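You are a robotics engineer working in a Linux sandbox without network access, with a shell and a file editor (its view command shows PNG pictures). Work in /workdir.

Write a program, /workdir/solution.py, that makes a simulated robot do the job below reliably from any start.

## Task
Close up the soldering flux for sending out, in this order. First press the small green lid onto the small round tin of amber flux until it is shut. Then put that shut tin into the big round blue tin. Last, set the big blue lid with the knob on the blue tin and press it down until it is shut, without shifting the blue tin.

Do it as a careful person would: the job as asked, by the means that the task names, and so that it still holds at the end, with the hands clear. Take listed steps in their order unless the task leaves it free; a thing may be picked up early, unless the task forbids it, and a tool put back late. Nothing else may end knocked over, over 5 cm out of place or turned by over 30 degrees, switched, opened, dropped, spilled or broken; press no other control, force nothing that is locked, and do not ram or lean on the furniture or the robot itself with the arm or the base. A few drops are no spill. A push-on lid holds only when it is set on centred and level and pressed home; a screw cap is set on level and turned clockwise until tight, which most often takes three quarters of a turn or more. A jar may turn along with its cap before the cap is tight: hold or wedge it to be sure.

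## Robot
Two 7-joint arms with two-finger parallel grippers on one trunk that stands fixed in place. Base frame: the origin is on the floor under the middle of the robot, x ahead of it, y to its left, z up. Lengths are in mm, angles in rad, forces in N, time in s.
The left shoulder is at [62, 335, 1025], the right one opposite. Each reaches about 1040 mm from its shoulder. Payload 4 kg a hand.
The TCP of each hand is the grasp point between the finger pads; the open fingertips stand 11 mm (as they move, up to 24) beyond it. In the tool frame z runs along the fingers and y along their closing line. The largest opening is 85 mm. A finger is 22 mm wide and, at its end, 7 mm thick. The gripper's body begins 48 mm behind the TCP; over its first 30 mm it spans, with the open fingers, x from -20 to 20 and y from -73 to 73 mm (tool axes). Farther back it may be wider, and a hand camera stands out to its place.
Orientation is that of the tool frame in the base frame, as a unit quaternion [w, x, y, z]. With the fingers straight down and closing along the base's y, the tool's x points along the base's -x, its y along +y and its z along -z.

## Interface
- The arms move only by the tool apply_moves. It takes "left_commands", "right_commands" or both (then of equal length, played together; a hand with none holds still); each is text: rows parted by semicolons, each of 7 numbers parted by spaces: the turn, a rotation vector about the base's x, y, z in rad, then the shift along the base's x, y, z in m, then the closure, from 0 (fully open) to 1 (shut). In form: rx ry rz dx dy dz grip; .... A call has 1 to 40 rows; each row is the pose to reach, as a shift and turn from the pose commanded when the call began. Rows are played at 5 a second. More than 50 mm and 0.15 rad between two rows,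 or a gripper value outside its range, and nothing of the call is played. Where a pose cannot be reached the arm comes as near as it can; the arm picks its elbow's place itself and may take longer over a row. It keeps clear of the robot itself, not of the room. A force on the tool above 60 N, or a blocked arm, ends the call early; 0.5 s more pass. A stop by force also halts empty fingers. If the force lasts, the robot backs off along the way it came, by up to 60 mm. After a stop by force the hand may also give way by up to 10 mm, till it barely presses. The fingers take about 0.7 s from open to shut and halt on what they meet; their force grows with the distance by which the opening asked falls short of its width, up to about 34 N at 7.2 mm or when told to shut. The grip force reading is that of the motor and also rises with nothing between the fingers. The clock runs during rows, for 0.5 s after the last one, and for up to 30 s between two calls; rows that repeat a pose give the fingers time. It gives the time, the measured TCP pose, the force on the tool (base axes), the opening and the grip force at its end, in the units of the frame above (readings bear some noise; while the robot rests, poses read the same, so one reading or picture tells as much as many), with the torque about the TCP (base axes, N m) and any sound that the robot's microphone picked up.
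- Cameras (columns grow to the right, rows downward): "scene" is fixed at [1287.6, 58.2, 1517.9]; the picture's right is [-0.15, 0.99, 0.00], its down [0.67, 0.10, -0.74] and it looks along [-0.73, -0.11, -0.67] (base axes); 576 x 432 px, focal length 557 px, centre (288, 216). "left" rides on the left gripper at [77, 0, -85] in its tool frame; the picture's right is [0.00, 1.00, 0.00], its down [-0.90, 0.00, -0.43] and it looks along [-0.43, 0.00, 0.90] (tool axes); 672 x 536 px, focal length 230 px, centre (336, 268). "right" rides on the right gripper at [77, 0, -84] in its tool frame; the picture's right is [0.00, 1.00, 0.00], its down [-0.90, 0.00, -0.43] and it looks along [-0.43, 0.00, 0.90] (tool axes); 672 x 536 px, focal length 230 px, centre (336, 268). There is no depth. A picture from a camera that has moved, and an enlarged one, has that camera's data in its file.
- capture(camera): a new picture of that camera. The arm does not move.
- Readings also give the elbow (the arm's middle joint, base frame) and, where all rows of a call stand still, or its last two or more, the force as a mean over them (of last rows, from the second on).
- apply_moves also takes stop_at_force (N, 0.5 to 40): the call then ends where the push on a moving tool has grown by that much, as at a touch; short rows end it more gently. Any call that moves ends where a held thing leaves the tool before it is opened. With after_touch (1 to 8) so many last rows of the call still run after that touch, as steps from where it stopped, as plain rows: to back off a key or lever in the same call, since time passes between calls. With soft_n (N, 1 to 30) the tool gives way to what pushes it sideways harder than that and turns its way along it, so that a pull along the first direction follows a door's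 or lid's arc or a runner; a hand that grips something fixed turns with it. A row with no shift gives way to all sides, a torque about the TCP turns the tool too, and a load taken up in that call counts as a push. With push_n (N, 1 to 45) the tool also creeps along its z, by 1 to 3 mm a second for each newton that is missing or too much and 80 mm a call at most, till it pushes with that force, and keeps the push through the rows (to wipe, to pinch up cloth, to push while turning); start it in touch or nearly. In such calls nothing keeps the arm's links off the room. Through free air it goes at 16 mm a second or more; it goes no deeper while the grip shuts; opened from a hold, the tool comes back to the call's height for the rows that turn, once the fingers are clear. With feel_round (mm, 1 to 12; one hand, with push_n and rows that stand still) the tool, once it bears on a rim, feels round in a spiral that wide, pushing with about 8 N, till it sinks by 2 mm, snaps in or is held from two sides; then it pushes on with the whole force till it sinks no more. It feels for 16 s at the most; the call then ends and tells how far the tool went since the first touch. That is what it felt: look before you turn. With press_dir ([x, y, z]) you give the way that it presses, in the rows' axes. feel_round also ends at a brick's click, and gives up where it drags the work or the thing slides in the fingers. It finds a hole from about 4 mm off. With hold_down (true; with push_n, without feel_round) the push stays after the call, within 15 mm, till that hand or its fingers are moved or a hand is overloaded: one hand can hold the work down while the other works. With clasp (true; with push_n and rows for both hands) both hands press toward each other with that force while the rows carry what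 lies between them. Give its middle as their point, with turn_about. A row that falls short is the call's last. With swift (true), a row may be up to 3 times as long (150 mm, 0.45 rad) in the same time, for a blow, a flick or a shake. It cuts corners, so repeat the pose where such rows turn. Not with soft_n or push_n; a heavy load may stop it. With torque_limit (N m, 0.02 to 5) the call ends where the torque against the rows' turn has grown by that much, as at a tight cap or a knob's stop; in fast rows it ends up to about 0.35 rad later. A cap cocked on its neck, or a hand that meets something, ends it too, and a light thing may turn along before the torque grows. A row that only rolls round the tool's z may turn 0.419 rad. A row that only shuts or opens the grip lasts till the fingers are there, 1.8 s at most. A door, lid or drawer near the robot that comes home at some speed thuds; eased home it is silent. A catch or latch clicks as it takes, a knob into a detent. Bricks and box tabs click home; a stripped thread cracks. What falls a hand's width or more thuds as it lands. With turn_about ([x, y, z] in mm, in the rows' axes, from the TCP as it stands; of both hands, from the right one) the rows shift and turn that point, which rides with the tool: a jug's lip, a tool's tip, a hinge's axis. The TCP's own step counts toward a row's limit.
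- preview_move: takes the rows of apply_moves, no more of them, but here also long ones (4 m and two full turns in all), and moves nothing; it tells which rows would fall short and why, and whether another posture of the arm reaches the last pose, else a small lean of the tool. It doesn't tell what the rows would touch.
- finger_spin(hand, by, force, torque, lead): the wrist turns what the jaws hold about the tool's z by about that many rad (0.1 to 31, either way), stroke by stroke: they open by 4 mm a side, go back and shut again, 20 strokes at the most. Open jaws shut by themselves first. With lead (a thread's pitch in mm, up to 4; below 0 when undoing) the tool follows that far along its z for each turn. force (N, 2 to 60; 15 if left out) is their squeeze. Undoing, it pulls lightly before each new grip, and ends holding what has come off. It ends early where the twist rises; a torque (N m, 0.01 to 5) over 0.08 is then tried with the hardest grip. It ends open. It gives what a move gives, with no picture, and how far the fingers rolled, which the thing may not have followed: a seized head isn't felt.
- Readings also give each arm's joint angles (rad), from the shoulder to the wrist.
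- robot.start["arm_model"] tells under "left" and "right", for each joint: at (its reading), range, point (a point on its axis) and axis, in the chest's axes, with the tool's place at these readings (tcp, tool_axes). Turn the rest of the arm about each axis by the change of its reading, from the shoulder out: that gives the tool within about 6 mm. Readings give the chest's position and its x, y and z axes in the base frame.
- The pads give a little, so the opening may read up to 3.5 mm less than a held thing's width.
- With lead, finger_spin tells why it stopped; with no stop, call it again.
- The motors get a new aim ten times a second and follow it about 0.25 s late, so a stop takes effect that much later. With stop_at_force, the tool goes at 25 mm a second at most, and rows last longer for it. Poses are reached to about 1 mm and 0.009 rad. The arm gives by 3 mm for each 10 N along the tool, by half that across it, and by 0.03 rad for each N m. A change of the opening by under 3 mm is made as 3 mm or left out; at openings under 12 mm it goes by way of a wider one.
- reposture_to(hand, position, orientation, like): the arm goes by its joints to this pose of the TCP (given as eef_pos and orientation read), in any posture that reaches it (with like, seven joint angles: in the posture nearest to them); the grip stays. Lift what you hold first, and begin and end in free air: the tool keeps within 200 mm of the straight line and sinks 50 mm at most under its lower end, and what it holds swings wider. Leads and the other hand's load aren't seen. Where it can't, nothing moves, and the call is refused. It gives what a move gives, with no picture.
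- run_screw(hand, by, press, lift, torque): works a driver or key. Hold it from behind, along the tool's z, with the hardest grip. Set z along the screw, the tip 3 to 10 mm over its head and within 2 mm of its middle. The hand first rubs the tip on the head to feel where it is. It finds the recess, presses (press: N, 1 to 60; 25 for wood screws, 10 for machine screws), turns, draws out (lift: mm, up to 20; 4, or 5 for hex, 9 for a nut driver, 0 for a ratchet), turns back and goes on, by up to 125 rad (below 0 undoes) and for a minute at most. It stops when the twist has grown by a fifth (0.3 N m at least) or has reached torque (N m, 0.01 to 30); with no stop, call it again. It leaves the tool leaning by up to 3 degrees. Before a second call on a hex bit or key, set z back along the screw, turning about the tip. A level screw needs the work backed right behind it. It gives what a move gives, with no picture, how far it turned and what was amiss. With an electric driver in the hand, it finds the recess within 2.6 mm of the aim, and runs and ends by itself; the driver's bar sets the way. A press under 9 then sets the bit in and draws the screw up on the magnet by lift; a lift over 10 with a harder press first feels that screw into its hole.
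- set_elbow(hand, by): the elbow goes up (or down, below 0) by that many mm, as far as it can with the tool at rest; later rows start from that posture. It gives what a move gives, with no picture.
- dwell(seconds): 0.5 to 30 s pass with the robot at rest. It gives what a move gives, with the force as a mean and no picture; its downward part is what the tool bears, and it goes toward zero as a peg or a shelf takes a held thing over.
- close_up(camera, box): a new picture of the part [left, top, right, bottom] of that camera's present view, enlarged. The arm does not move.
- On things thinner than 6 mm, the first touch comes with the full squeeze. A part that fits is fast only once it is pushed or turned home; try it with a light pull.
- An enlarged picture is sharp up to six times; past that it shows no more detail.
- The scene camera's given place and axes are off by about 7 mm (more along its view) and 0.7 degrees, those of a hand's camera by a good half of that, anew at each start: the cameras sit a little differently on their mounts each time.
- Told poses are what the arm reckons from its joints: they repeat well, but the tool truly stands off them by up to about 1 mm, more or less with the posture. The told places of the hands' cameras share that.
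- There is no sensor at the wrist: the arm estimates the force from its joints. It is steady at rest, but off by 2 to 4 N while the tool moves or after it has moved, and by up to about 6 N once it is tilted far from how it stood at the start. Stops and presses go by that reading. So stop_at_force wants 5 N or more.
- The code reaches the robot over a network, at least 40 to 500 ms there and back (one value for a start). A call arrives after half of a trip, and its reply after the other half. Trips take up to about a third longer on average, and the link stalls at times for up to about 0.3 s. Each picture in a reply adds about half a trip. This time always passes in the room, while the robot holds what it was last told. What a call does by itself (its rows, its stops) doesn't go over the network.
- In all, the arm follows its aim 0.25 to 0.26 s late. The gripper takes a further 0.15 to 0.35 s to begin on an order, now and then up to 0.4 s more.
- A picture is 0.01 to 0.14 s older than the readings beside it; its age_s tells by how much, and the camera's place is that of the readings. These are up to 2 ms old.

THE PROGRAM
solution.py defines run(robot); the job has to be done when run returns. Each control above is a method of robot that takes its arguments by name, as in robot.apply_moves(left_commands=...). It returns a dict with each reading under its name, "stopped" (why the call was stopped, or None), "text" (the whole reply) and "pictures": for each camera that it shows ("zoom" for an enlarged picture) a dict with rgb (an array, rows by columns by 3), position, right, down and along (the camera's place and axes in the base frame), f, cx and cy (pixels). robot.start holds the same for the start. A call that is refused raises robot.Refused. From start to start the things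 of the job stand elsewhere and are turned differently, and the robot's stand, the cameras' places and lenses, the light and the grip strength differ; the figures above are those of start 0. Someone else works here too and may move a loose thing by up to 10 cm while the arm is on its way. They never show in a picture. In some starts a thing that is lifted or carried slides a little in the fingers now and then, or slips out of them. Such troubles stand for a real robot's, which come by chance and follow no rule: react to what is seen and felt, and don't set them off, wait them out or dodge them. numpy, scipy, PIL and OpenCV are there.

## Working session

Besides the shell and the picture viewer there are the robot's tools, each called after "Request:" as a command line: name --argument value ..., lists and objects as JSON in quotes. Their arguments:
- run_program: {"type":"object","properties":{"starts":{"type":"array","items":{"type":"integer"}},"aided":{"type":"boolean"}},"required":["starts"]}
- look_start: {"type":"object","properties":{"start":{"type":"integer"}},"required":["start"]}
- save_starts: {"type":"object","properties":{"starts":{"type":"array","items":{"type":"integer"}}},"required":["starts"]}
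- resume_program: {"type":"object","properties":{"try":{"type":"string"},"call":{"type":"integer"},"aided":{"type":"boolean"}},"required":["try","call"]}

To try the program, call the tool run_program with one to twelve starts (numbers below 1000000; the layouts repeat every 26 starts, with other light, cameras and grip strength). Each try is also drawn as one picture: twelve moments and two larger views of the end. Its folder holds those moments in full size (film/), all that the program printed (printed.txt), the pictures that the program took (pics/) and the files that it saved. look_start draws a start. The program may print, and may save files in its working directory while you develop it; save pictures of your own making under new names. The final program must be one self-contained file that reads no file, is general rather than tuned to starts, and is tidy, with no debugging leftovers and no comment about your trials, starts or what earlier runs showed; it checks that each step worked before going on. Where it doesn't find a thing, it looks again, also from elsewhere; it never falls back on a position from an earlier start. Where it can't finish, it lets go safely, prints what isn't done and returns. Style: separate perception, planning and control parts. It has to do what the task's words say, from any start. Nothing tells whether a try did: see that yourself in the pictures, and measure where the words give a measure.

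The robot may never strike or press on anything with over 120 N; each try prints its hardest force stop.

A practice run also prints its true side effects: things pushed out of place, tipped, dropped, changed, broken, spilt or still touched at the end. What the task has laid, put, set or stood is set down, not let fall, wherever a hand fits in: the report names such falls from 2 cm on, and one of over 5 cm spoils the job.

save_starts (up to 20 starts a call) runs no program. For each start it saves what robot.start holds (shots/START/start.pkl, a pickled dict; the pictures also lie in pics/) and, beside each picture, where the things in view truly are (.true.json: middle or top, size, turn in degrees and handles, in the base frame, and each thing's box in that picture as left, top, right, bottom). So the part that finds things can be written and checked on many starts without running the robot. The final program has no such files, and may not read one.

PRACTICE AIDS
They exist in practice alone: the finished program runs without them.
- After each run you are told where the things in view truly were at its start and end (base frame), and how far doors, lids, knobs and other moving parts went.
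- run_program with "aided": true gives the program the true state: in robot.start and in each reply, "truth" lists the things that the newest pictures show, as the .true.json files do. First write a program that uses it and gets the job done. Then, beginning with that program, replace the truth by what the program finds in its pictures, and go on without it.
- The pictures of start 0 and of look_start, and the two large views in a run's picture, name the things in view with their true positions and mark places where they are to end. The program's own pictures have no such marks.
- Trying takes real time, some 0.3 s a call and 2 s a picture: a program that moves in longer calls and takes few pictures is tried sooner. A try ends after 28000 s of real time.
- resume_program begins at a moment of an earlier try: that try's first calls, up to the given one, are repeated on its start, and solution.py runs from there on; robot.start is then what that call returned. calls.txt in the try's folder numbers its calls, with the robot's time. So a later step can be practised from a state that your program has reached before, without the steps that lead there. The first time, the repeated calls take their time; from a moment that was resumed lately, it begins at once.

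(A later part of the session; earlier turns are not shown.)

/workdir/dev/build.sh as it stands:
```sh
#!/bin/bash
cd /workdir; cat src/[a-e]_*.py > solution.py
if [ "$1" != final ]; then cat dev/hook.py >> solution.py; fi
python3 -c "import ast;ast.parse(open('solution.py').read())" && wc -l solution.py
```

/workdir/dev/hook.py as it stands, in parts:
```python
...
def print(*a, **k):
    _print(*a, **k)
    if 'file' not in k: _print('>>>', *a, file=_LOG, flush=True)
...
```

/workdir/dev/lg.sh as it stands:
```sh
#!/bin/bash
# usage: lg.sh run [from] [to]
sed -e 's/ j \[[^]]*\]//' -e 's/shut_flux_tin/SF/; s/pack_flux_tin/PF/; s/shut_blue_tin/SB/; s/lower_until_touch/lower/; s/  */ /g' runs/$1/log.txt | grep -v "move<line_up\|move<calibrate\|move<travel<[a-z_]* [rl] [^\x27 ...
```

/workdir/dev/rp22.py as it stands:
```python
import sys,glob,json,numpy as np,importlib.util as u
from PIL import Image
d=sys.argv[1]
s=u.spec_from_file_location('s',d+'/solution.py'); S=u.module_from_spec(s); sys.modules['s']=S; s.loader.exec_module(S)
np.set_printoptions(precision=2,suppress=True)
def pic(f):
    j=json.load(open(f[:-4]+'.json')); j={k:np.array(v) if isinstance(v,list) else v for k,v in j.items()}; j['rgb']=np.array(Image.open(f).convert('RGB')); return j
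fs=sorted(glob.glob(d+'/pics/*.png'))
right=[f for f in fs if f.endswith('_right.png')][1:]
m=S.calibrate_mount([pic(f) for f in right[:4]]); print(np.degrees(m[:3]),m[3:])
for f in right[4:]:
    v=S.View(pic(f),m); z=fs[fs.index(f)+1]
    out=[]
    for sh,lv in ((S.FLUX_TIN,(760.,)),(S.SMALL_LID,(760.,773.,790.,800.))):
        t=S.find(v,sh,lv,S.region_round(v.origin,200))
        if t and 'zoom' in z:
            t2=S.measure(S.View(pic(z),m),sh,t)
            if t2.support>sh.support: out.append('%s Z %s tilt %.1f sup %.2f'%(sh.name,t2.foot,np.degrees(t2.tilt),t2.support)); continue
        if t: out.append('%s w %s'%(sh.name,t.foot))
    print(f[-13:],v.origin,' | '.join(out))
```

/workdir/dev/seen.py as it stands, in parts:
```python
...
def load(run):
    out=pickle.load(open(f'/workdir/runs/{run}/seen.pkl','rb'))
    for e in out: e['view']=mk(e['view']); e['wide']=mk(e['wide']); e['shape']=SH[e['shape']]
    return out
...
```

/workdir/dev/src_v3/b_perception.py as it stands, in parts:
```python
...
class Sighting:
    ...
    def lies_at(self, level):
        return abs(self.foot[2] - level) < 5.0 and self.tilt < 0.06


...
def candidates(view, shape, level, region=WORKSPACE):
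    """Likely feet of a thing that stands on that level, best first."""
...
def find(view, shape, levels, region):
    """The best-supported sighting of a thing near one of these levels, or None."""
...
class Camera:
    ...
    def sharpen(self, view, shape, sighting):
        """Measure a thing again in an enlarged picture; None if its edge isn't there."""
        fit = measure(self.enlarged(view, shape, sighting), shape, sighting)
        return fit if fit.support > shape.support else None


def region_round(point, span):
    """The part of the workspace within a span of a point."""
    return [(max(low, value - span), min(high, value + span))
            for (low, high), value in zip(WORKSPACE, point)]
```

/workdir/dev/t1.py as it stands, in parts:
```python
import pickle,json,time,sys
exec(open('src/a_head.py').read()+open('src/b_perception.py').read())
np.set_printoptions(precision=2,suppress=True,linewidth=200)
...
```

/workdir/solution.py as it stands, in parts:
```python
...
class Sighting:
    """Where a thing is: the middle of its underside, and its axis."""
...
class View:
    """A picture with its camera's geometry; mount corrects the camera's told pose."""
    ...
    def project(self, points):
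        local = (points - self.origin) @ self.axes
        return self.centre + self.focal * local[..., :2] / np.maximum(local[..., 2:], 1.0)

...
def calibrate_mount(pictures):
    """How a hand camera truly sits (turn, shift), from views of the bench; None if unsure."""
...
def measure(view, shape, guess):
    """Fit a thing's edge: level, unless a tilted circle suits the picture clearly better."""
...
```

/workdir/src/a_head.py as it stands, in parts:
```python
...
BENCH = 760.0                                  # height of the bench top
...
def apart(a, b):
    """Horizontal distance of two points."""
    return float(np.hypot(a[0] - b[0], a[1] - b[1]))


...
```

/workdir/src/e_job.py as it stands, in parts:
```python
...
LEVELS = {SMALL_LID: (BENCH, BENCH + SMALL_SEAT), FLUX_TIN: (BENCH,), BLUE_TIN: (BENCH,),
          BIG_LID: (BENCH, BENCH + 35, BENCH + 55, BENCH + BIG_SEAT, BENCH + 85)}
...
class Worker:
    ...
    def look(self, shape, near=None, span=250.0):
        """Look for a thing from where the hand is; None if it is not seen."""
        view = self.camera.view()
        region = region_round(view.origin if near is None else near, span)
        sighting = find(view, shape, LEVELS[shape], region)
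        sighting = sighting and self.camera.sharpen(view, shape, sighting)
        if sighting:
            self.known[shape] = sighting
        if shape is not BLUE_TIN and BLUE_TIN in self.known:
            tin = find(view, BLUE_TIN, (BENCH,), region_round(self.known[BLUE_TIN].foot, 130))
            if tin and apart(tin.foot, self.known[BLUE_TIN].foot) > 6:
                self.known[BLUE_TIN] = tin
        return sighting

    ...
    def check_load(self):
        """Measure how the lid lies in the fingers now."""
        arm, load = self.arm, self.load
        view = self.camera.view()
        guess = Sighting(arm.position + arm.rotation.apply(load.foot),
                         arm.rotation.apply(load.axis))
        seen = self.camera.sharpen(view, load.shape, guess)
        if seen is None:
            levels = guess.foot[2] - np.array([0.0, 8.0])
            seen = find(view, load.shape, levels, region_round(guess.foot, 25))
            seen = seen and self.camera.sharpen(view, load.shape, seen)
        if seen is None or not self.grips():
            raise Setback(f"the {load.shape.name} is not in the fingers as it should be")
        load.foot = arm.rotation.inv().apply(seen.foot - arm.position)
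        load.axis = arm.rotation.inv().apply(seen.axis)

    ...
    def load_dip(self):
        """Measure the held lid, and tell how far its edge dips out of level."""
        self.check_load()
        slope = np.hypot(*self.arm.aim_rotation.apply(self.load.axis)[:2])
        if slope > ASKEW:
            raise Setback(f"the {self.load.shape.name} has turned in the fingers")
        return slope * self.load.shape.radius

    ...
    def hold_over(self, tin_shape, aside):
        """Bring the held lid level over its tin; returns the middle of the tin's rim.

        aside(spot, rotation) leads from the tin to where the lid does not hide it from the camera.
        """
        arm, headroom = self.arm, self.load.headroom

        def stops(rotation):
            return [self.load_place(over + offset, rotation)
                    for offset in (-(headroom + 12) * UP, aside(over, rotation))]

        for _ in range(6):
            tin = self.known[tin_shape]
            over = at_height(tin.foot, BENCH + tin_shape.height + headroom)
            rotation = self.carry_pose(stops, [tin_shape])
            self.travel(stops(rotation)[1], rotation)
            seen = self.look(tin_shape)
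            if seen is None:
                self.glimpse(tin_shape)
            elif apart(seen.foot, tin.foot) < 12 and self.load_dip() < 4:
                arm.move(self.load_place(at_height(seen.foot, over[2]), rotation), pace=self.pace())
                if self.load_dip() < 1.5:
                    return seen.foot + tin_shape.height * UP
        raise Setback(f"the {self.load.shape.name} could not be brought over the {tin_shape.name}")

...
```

View /workdir/dev/why.png

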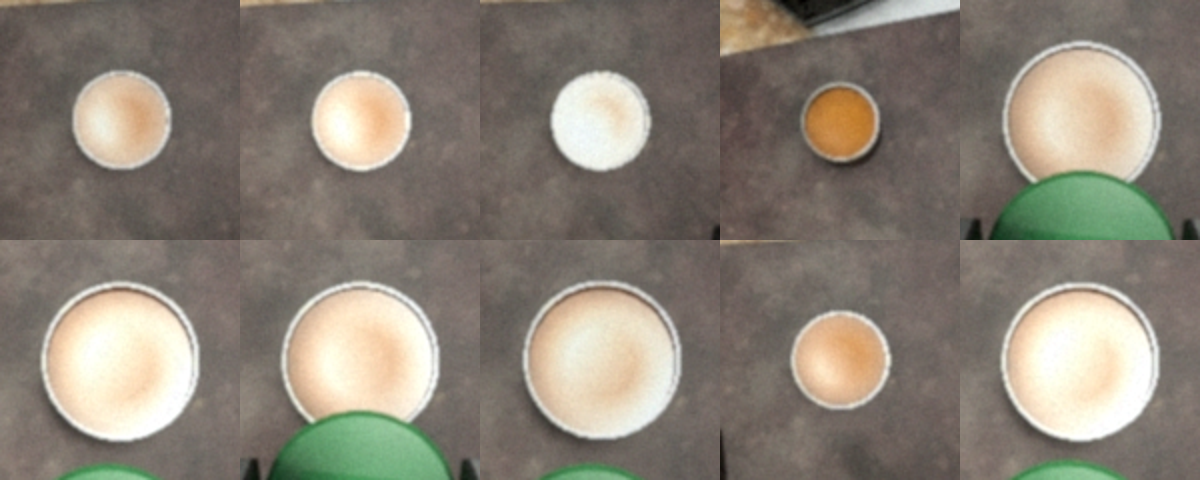

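```bash
cd /workdir && python3 dev/rp22.py runs/035_start5204 | cut -c1-150; echo; python3 dev/rp22.py runs/035_start1040 | cut -c1-150
```

```text
[ 0.19 -0.27  0.52] [ 0.81 -0.04 -2.89]
021_right.png [ 684.72  -31.51 1032.09] flux tin w [ 805.   -195.56  761.81]
024_right.png [ 778.89 -306.32 1032.09] flux tin w [ 804.89 -195.88  761.24] | green lid Z [ 780.97 -299.95  760.7 ] tilt 0.0 sup 1.00
028_right.png [ 804.42 -194.98 1032.09] flux tin Z [ 805.1  -195.97  761.72] tilt 0.0 sup 1.00 | green lid w [ 781.27 -299.13  763.67]
034_right.png [ 815.81 -298.8   936.59] flux tin w [ 804.88 -195.68  761.42] | green lid Z [ 780.78 -299.79  761.37] tilt 0.0 sup 1.00
041_right.png [ 815.9  -298.6   895.39] flux tin w [ 805.03 -195.8   761.58] | green lid Z [ 780.94 -299.4   761.55] tilt 0.0 sup 0.92
046_right.png [ 795.97 -198.85  933.89] flux tin Z [ 804.95 -195.75  761.51] tilt 0.0 sup 0.80 | green lid w [ 762.05 -207.72  799.2 ]
048_right.png [ 795.57 -199.25  933.79] flux tin w [ 804.94 -195.78  761.61] | green lid Z [ 761.81 -208.28  799.79] tilt 0.0 sup 0.98
052_right.png [ 838.77 -185.85  933.99] green lid Z [ 804.95 -194.9   799.9 ] tilt 0.0 sup 0.97
062_right.png [ 683.41  -28.4  1032.39] green lid w [ 804.51 -196.29  775.51]
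065_right.png [ 803.62 -196.89 1031.89] green lid Z [ 803.73 -195.95  776.09] tilt 0.0 sup 1.00
071_right.png [ 837.82 -190.79  964.29] green lid Z [ 803.03 -196.03  776.4 ] tilt 0.0 sup 0.65
083_right.png [ 835.72 -190.39  962.39] green lid Z [ 803.22 -196.01  774.75] tilt 0.0 sup 0.73
089_right.png [ 834.82 -189.69  934.19] green lid Z [ 803.29 -195.93  774.65] tilt 0.0 sup 1.00
096_right.png [ 834.42 -189.99  895.39] green lid Z [ 803.3  -194.9   774.95] tilt 0.0 sup 0.89
100_right.png [ 790.83 -198.39  917.49] green lid w [ 759.33 -203.26  794.7 ]
103_right.png [ 714.03 -200.91  918.18] green lid Z [ 684.93 -213.34  797.76] tilt 0.0 sup 0.90
108_right.png [ 721.27  -12.15 1004.08] 
110_right.png [ 721.37  -11.95 1003.98] 
116_right.png [721.68 -12.05 944.88] green lid Z [690.78 -21.76 778.04] tilt 0.0 sup 1.00

[-0.1   0.15 -0.11] [ 1.9   0.95 -6.25]
021_right.png [ 729.93  -46.87 1036.07] 
024_right.png [ 848.12 -286.35 1035.76] green lid Z [ 830.25 -299.46  759.34] tilt 0.0 sup 1.00
028_right.png [ 708.61 -228.22 1035.96] flux tin Z [ 690.27 -240.19  759.99] tilt 0.0 sup 1.00 | green lid w [ 829.37 -298.13  762.05]
034_right.png [ 864.82 -299.34  939.66] green lid Z [ 830.24 -299.38  759.85] tilt 0.0 sup 1.00
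041_right.png [ 864.81 -298.44  898.26] green lid Z [ 830.06 -298.69  759.92] tilt 0.0 sup 0.93
053_right.png [ 711.28  -65.7  1035.66] flux tin Z [ 690.73 -240.27  760.15] tilt 0.0 sup 0.61 | green lid w [ 790.73 -293.5   758.  ]
056_right.png [ 750.13 -282.88 1035.95] flux tin w [ 690.1  -240.13  760.19] | green lid Z [ 789.97 -292.27  759.49] tilt 0.0 sup 1.00
058_right.png [ 750.02 -282.78 1036.05] flux tin Z [ 690.18 -240.19  760.1 ] tilt 0.0 sup 0.89 | green lid w [ 789.8  -292.19  759.99]
063_right.png [ 823.72 -292.25  940.16] green lid Z [ 789.66 -292.46  759.86] tilt 0.0 sup 1.00
070_right.png [ 823.61 -292.05  898.06] green lid Z [ 789.86 -292.76  759.89] tilt 0.0 sup 0.95
075_right.png [ 679.92 -246.8   938.86] flux tin Z [ 690.25 -240.09  760.29] tilt 0.0 sup 0.81 | green lid w [ 648.07 -259.08  798.17]
077_right.png [ 679.92 -246.8   938.66] flux tin w [ 690.28 -240.15  760.41] | green lid Z [ 648.45 -258.98  800.29] tilt 0.0 sup 1.00
081_right.png [ 721.42 -227.9   938.76] green lid Z [ 690.09 -240.09  800.42] tilt 0.0 sup 1.00
092_right.png [ 679.82 -246.41  939.56] flux tin Z [ 692.1  -239.32  760.02] tilt 0.0 sup 0.83 | green lid w [ 648.05 -258.62  799.27]
094_right.png [ 679.82 -246.31  939.36] flux tin w [ 692.1  -239.32  760.23] | green lid Z [ 648.52 -258.41  801.35] tilt 0.0 sup 0.99
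097_right.png [ 722.92 -227.21  939.06] green lid Z [ 691.53 -239.35  801.07] tilt 0.0 sup 0.98
112_right.png [ 725.85 -229.39  967.86] green lid Z [ 694.26 -238.83  773.02] tilt 0.0 sup 0.72
122_right.png [ 724.45 -229.79  966.86] green lid Z [ 692.72 -238.77  772.32] tilt 0.0 sup 0.73
128_right.png [ 722.55 -228.32  938.65] green lid Z [ 692.63 -238.84  772.07] tilt 0.0 sup 1.00
135_right.png [ 721.93 -227.61  898.46] green lid Z [ 692.58 -238.71  772.37] tilt 0.0 sup 0.96
139_right.png [ 681.04 -245.61  920.56] green lid w [ 651.14 -256.86  791.93]
142_right.png [ 742.5  -239.81  920.75] green lid Z [ 712.95 -250.14  794.9 ] tilt 0.0 sup 0.94
150_right.png [ 711.51  -64.91 1035.36] green lid w [ 712.06 -247.16  775.72]
153_right.png [ 712.88 -250.71 1035.56] green lid Z [ 711.69 -249.74  771.4 ] tilt 0.0 sup 1.00
157_right.png [ 742.13 -241.56  939.97] green lid Z [ 711.52 -250.07  772.26] tilt 0.0 sup 1.00
164_right.png [ 741.93 -241.47  898.46] green lid Z [ 711.67 -249.71  772.52] tilt 0.0 sup 0.93
169_right.png [ 699.12 -255.06  920.97] green lid w [ 668.58 -263.45  792.16]
171_right.png [ 742.81 -239.17  920.17] green lid Z [ 713.44 -250.26  794.17] tilt 0.0 sup 0.92
175_right.png [ 750.21  -48.77 1009.27] 
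177_right.png [ 750.21  -48.67 1009.57] 
183_right.png [750.21 -47.98 947.37] green lid Z [721.48 -59.3  775.48] tilt 0.0 sup 1.00
```

```bash
cd /workdir && cp -r src dev/src_v4 && python3 - <<'EOF'
import re
p='src/b_perception.py'; s=open(p).read()
old='''        return fit if fit.support > shape.support else None

'''
new='''        return fit if fit.support > shape.support else None

    def locate(self, view, shape, levels, region):
        """Find a thing in a view and measure it in an enlarged picture; None if it isn't there."""
        sighting = find(view, shape, levels, region)
        if sighting:
            return self.sharpen(view, shape, sighting)
        if shape.is_tin:    # glare can drown a tin's thin rim till the picture is enlarged
            for option in candidates(view, shape, BENCH, region)[:1]:
                fit = self.sharpen(view, shape, option)
                if fit and fit.lies_at(BENCH):
                    return fit
        return None

'''
assert s.count(old)==1; s=s.replace(old,new); open(p,'w').write(s)
p='src/e_job.py'; s=open(p).read()
old='''        sighting = find(view, shape, LEVELS[shape], region)
        sighting = sighting and self.camera.sharpen(view, shape, sighting)
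'''
new='''        sighting = self.camera.locate(view, shape, LEVELS[shape], region)
'''
assert s.count(old)==1; s=s.replace(old,new)
old='''            seen = find(view, load.shape, levels, region_round(guess.foot, 25))
            seen = seen and self.camera.sharpen(view, load.shape, seen)
'''
new='''            seen = self.camera.locate(view, load.shape, levels, region_round(guess.foot, 25))
'''
assert s.count(old)==1; s=s.replace(old,new)
old='''            elif apart(seen.foot, tin.foot) < 12 and self.load_dip() < 4:'''
new='''            elif apart(seen.foot, tin.foot) < 25 and self.load_dip() < 4:'''
assert s.count(old)==1
open(p,'w').write(s)
EOF
diff -r dev/src_v4 src; dev/build.sh
```

```text
diff -r dev/src_v4/b_perception.py src/b_perception.py
292a293,304
>     def locate(self, view, shape, levels, region):
>         """Find a thing in a view and measure it in an enlarged picture; None if it isn't there."""
>         sighting = find(view, shape, levels, region)
>         if sighting:
>             return self.sharpen(view, shape, sighting)
>         if shape.is_tin:    # glare can drown a tin's thin rim till the picture is enlarged
>             for option in candidates(view, shape, BENCH, region)[:1]:
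>                 fit = self.sharpen(view, shape, option)
>                 if fit and fit.lies_at(BENCH):
>                     return fit
>         return None
> 
diff -r dev/src_v4/e_job.py src/e_job.py
114,115c114
<         sighting = find(view, shape, LEVELS[shape], region)
<         sighting = sighting and self.camera.sharpen(view, shape, sighting)
---
>         sighting = self.camera.locate(view, shape, LEVELS[shape], region)
165,166c164
<             seen = find(view, load.shape, levels, region_round(guess.foot, 25))
<             seen = seen and self.camera.sharpen(view, load.shape, seen)
---
>             seen = self.camera.locate(view, load.shape, levels, region_round(guess.foot, 25))
1267 solution.py
```

Request:
run_program --starts '[3122]' --aided true

```text
start 3122: the program ran to its end; ended at 252 s after 146 calls; force stops 0; side effects: none; picture: runs/036_start3122/film.png
truly, at the start (base frame, mm): flux tin middle [811.0, -386.0, 769.0], turned 126.0 degrees; spares tin middle [728.0, 28.0, 802.0], turned -39.0 degrees; lid middle [740.0, 300.0, 777.0], turned -90.0 degrees
truly, at the end (base frame, mm): spares tin middle [728.0, 28.0, 802.0], turned -39.0 degrees; lid middle [728.0, 28.0, 848.0], turned -112.0 degrees; torch charging plug middle [688.0, -651.0, 797.0], turned -90.0 degrees; torch slider middle [631.0, -655.0, 792.0], slid to 0.0 (shut 0.0, open 7.0); yellow torch middle [649.0, -655.0, 775.0], turned -90.0 degrees; soldering iron switch middle [649.0, -735.0, 800.0], turned to -12.0 degrees (shut -12.0, open 12.0); power strip switch middle [740.0, -735.0, 800.0], turned to 12.0 degrees (shut -12.0, open 12.0); black meter lead middle [925.0, 283.0, 763.0]; worn power switch button middle [981.0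, -528.0, 807.0], slid to -0.0 (shut 0.0, open 3.0); fan bottom plate middle [1004.0, -414.0, 787.0], turned -68.0 degrees; worn power switch middle [989.0, -514.0, 805.0], turned -118.0 degrees; red battery connector middle [1011.0, -422.0, 807.0], turned -68.0 degrees; soldering iron plug middle [653.0, -808.0, 810.0], turned -90.0 degrees; black battery wire middle [1011.0, -389.0, 796.0]; power strip cord middle [845.0, -735.0, 790.0]; charger lead middle [915.0, -661.0, 778.0]
truly, parts that move: soldering iron switch turns from -12 (shut) to 12 (open) degrees: -12 at the start, -12 to -12 on the way, -12 at the end; power strip switch turns from -12 (shut) to 12 (open) degrees: 12 at the start, 12 to 12 on the way, 12 at the end; new power switch button slides from 0 (shut) to 3 (open) mm: -0 at the start, -0 to -0 on the way, -0 at the end; worn power switch button slides from 0 (shut) to 3 (open) mm: -0 at the start, -0 to -0 on the way, -0 at the end; voltmeter dial turns from 0 (shut) to 90 (open) degrees: 0 at the start, 0 to 0 on the way, 0 at the end; fan speed slider slides from 0 (shut) to 5 (open) mm: 0 at the start, 0 to 0 on the way, 0 at the end; night lamp slider slides from 0 (shut) to 5 (open) mm: 0 at the start, 0 to 0 on the way, 0 at the end; torch slider slides from 0 (shut) to 7 (open) mm: 0 at the start, 0 to 0 on the way, 0 at the end
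All three steps are done.
```

```bash
cd /workdir && dev/lg.sh 036_start3122 | grep "see " | head -12; cat > dev/why2.py <<'EOF'
import sys,glob,json,numpy as np,importlib.util as u
from PIL import Image
d='runs/035_start3122'
s=u.spec_from_file_location('s',sys.argv[1]); S=u.module_from_spec(s); sys.modules['s']=S; s.loader.exec_module(S)
np.set_printoptions(precision=2,suppress=True)
def pic(f):
    j=json.load(open(f[:-4]+'.json')); j={k:np.array(v) if isinstance(v,list) else v for k,v in j.items()}; j['rgb']=np.array(Image.open(f).convert('RGB')); return j
right=sorted(glob.glob(d+'/pics/*_right.png'))[1:]
m=S.calibrate_mount([pic(f) for f in right[:4]])
foot=np.array([809.6,-386.8,761.3]); tiles=[]
for f in sorted(glob.glob(d+'/pics/*_zoom.png')):
    v=S.View(pic(f),m)
    if np.linalg.norm(v.project(foot+18*S.UP)-v.size/2)>60 or v.origin[2]>1200 or int(f[-12:-9])>400: continue
    fit=S.measure(v,S.FLUX_TIN,S.Sighting(foot+[.5,.5,-1],S.UP))
    print(f[-12:],v.origin,fit.foot,'%.2f'%fit.support)
    if v.origin[2]<1000: tiles.append((fit.support,Image.fromarray(v.rgb).resize((420,335))))
tiles.sort(key=lambda t:t[0])
sh=Image.new('RGB',(1260,335))
for i,t in enumerate(tiles[:3]): sh.paste(t[1],(420*i,0))
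sh.save('dev/why.png')
EOF
dev/build.sh final; python3 dev/why2.py solution.py
```

```text
 see locate<look<search blue tin [727.39 27.37 759.58] tilt 0.0 sup 0.89 err [-0.61 -0.63 0.08] truetilt 0
 see locate<look<search green lid [ 829.12 -250.85 759.59] tilt 0.0 sup 1.00 err [-0.88 -0.85 -0.41] truetilt 0
 see locate<look<search flux tin [ 810. -386.64 760.9 ] tilt 0.0 sup 1.00 err [-1. -0.64 0.9 ] truetilt 0
 see locate<look<search green lid [ 828.75 -250.81 760.17] tilt 0.0 sup 1.00 err [-1.25 -0.81 0.17] truetilt 0
 see check_load<take<SF green lid [ 828.96 -250.29 760.41] tilt 0.0 sup 0.93 err [-1.04 -0.29 0.41] truetilt 0
 see locate<look<hold_over flux tin [ 809.83 -386.86 760.44] tilt 0.0 sup 0.80 err [-1.17 -0.86 0.44] truetilt 0
 see check_load<load_dip<hold_over green lid [ 765.03 -383.47 799.9 ] tilt 0.0 sup 0.90 err [-0.97 -0.47 -0.1 ] truetilt 0
 see check_load<load_dip<hold_over green lid [ 810.13 -385.96 800.24] tilt 0.0 sup 0.93 err [-0.87 0.04 0.24] truetilt 0
 see locate<look<search green lid [ 812.04 -386. 773.4 ] tilt 0.0 sup 0.73 err [-0.96 -0. 0.4 ] truetilt 0
 see locate<look<search green lid [ 811.86 -385.99 772.17] tilt 0.0 sup 0.73 err [-1.14 0.01 0.17] truetilt 0
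 see locate<look<search green lid [ 811.88 -386.09 772.36] tilt 0.0 sup 1.00 err [-1.12 -0.09 0.36] truetilt 0
 see check_load<take<lift_flux_tin green lid [ 811.81 -385.98 772.61] tilt 0.0 sup 0.87 err [-1.19 -0.98 0.61] truetilt 0
1213 solution.py
039_zoom.png [ 648.05 -447.02 1108.12] [ 809.43 -387.02  761.44] 1.00
061_zoom.png [ 778.4  -377.5   939.11] [ 809.72 -386.62  761.19] 0.99
067_zoom.png [ 777.7  -377.9   939.41] [ 809.56 -386.93  761.49] 0.95
073_zoom.png [ 778.   -377.7   939.51] [ 809.4  -386.67  761.33] 0.99
093_zoom.png [ 807.19 -382.92 1038.29] [ 809.47 -386.8   761.63] 1.00
112_zoom.png [ 777.37 -378.13  939.72] [ 809.45 -386.75  761.28] 0.93
155_zoom.png [ 807.09 -383.79 1037.71] [ 809.8  -386.78  761.54] 1.00
174_zoom.png [ 778.79 -378.48  939.81] [ 809.7  -386.89  761.34] 0.93
180_zoom.png [ 778.5  -377.78  939.51] [ 809.62 -386.86  761.33] 0.96
186_zoom.png [ 778.6  -377.78  939.81] [ 809.53 -386.7   761.56] 1.00
204_zoom.png [ 807.38 -383.6  1038.01] [ 809.9  -386.84  761.67] 1.00
222_zoom.png [ 778.18 -377.47  939.7 ] [ 809.6  -386.93  761.3 ] 0.91
259_zoom.png [ 648.13 -446.73 1107.82] [ 809.4  -386.98  761.36] 1.00
285_zoom.png [ 806.47 -384.07 1038.1 ] [ 809.66 -386.73  761.44] 1.00
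303_zoom.png [ 777.48 -378.06  939.2 ] [ 809.49 -386.7   761.25] 0.92
309_zoom.png [ 777.98 -378.16  939.4 ] [ 809.57 -386.78  761.51] 1.00
315_zoom.png [ 777.78 -377.46  939.  ] [ 809.64 -386.72  761.36] 0.97
332_zoom.png [ 806.38 -383.79 1038.11] [ 809.5  -386.67  761.66] 1.00
350_zoom.png [ 778.5  -377.76  940.5 ] [ 809.65 -386.75  761.46] 0.99
356_zoom.png [ 778.9  -377.56  940.4 ] [ 809.53 -386.7   761.44] 0.93
362_zoom.png [ 778.6  -377.86  940.3 ] [ 809.59 -386.69  761.28] 0.88
379_zoom.png [ 807.1  -384.28 1038.31] [ 809.57 -386.83  761.78] 1.00
396_zoom.png [ 779.47 -377.47  939.82] [ 809.57 -386.7   761.4 ] 1.00
```

View /workdir/dev/why.png

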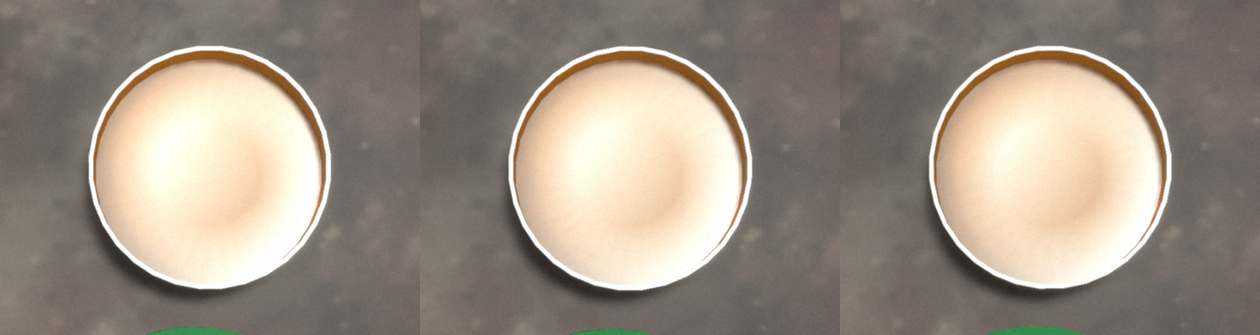

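```bash
cd /workdir && dev/build.sh final && cp solution.py dev/solution_final_v5.py && awk 'length>100' solution.py | wc -l && grep -n -i "truth\|open(\|pickle\|debug" solution.py; python3 -m pyflakes solution.py 2>&1 | head
```

```text
1213 solution.py
0
python3.13: No module named pyflakes
```

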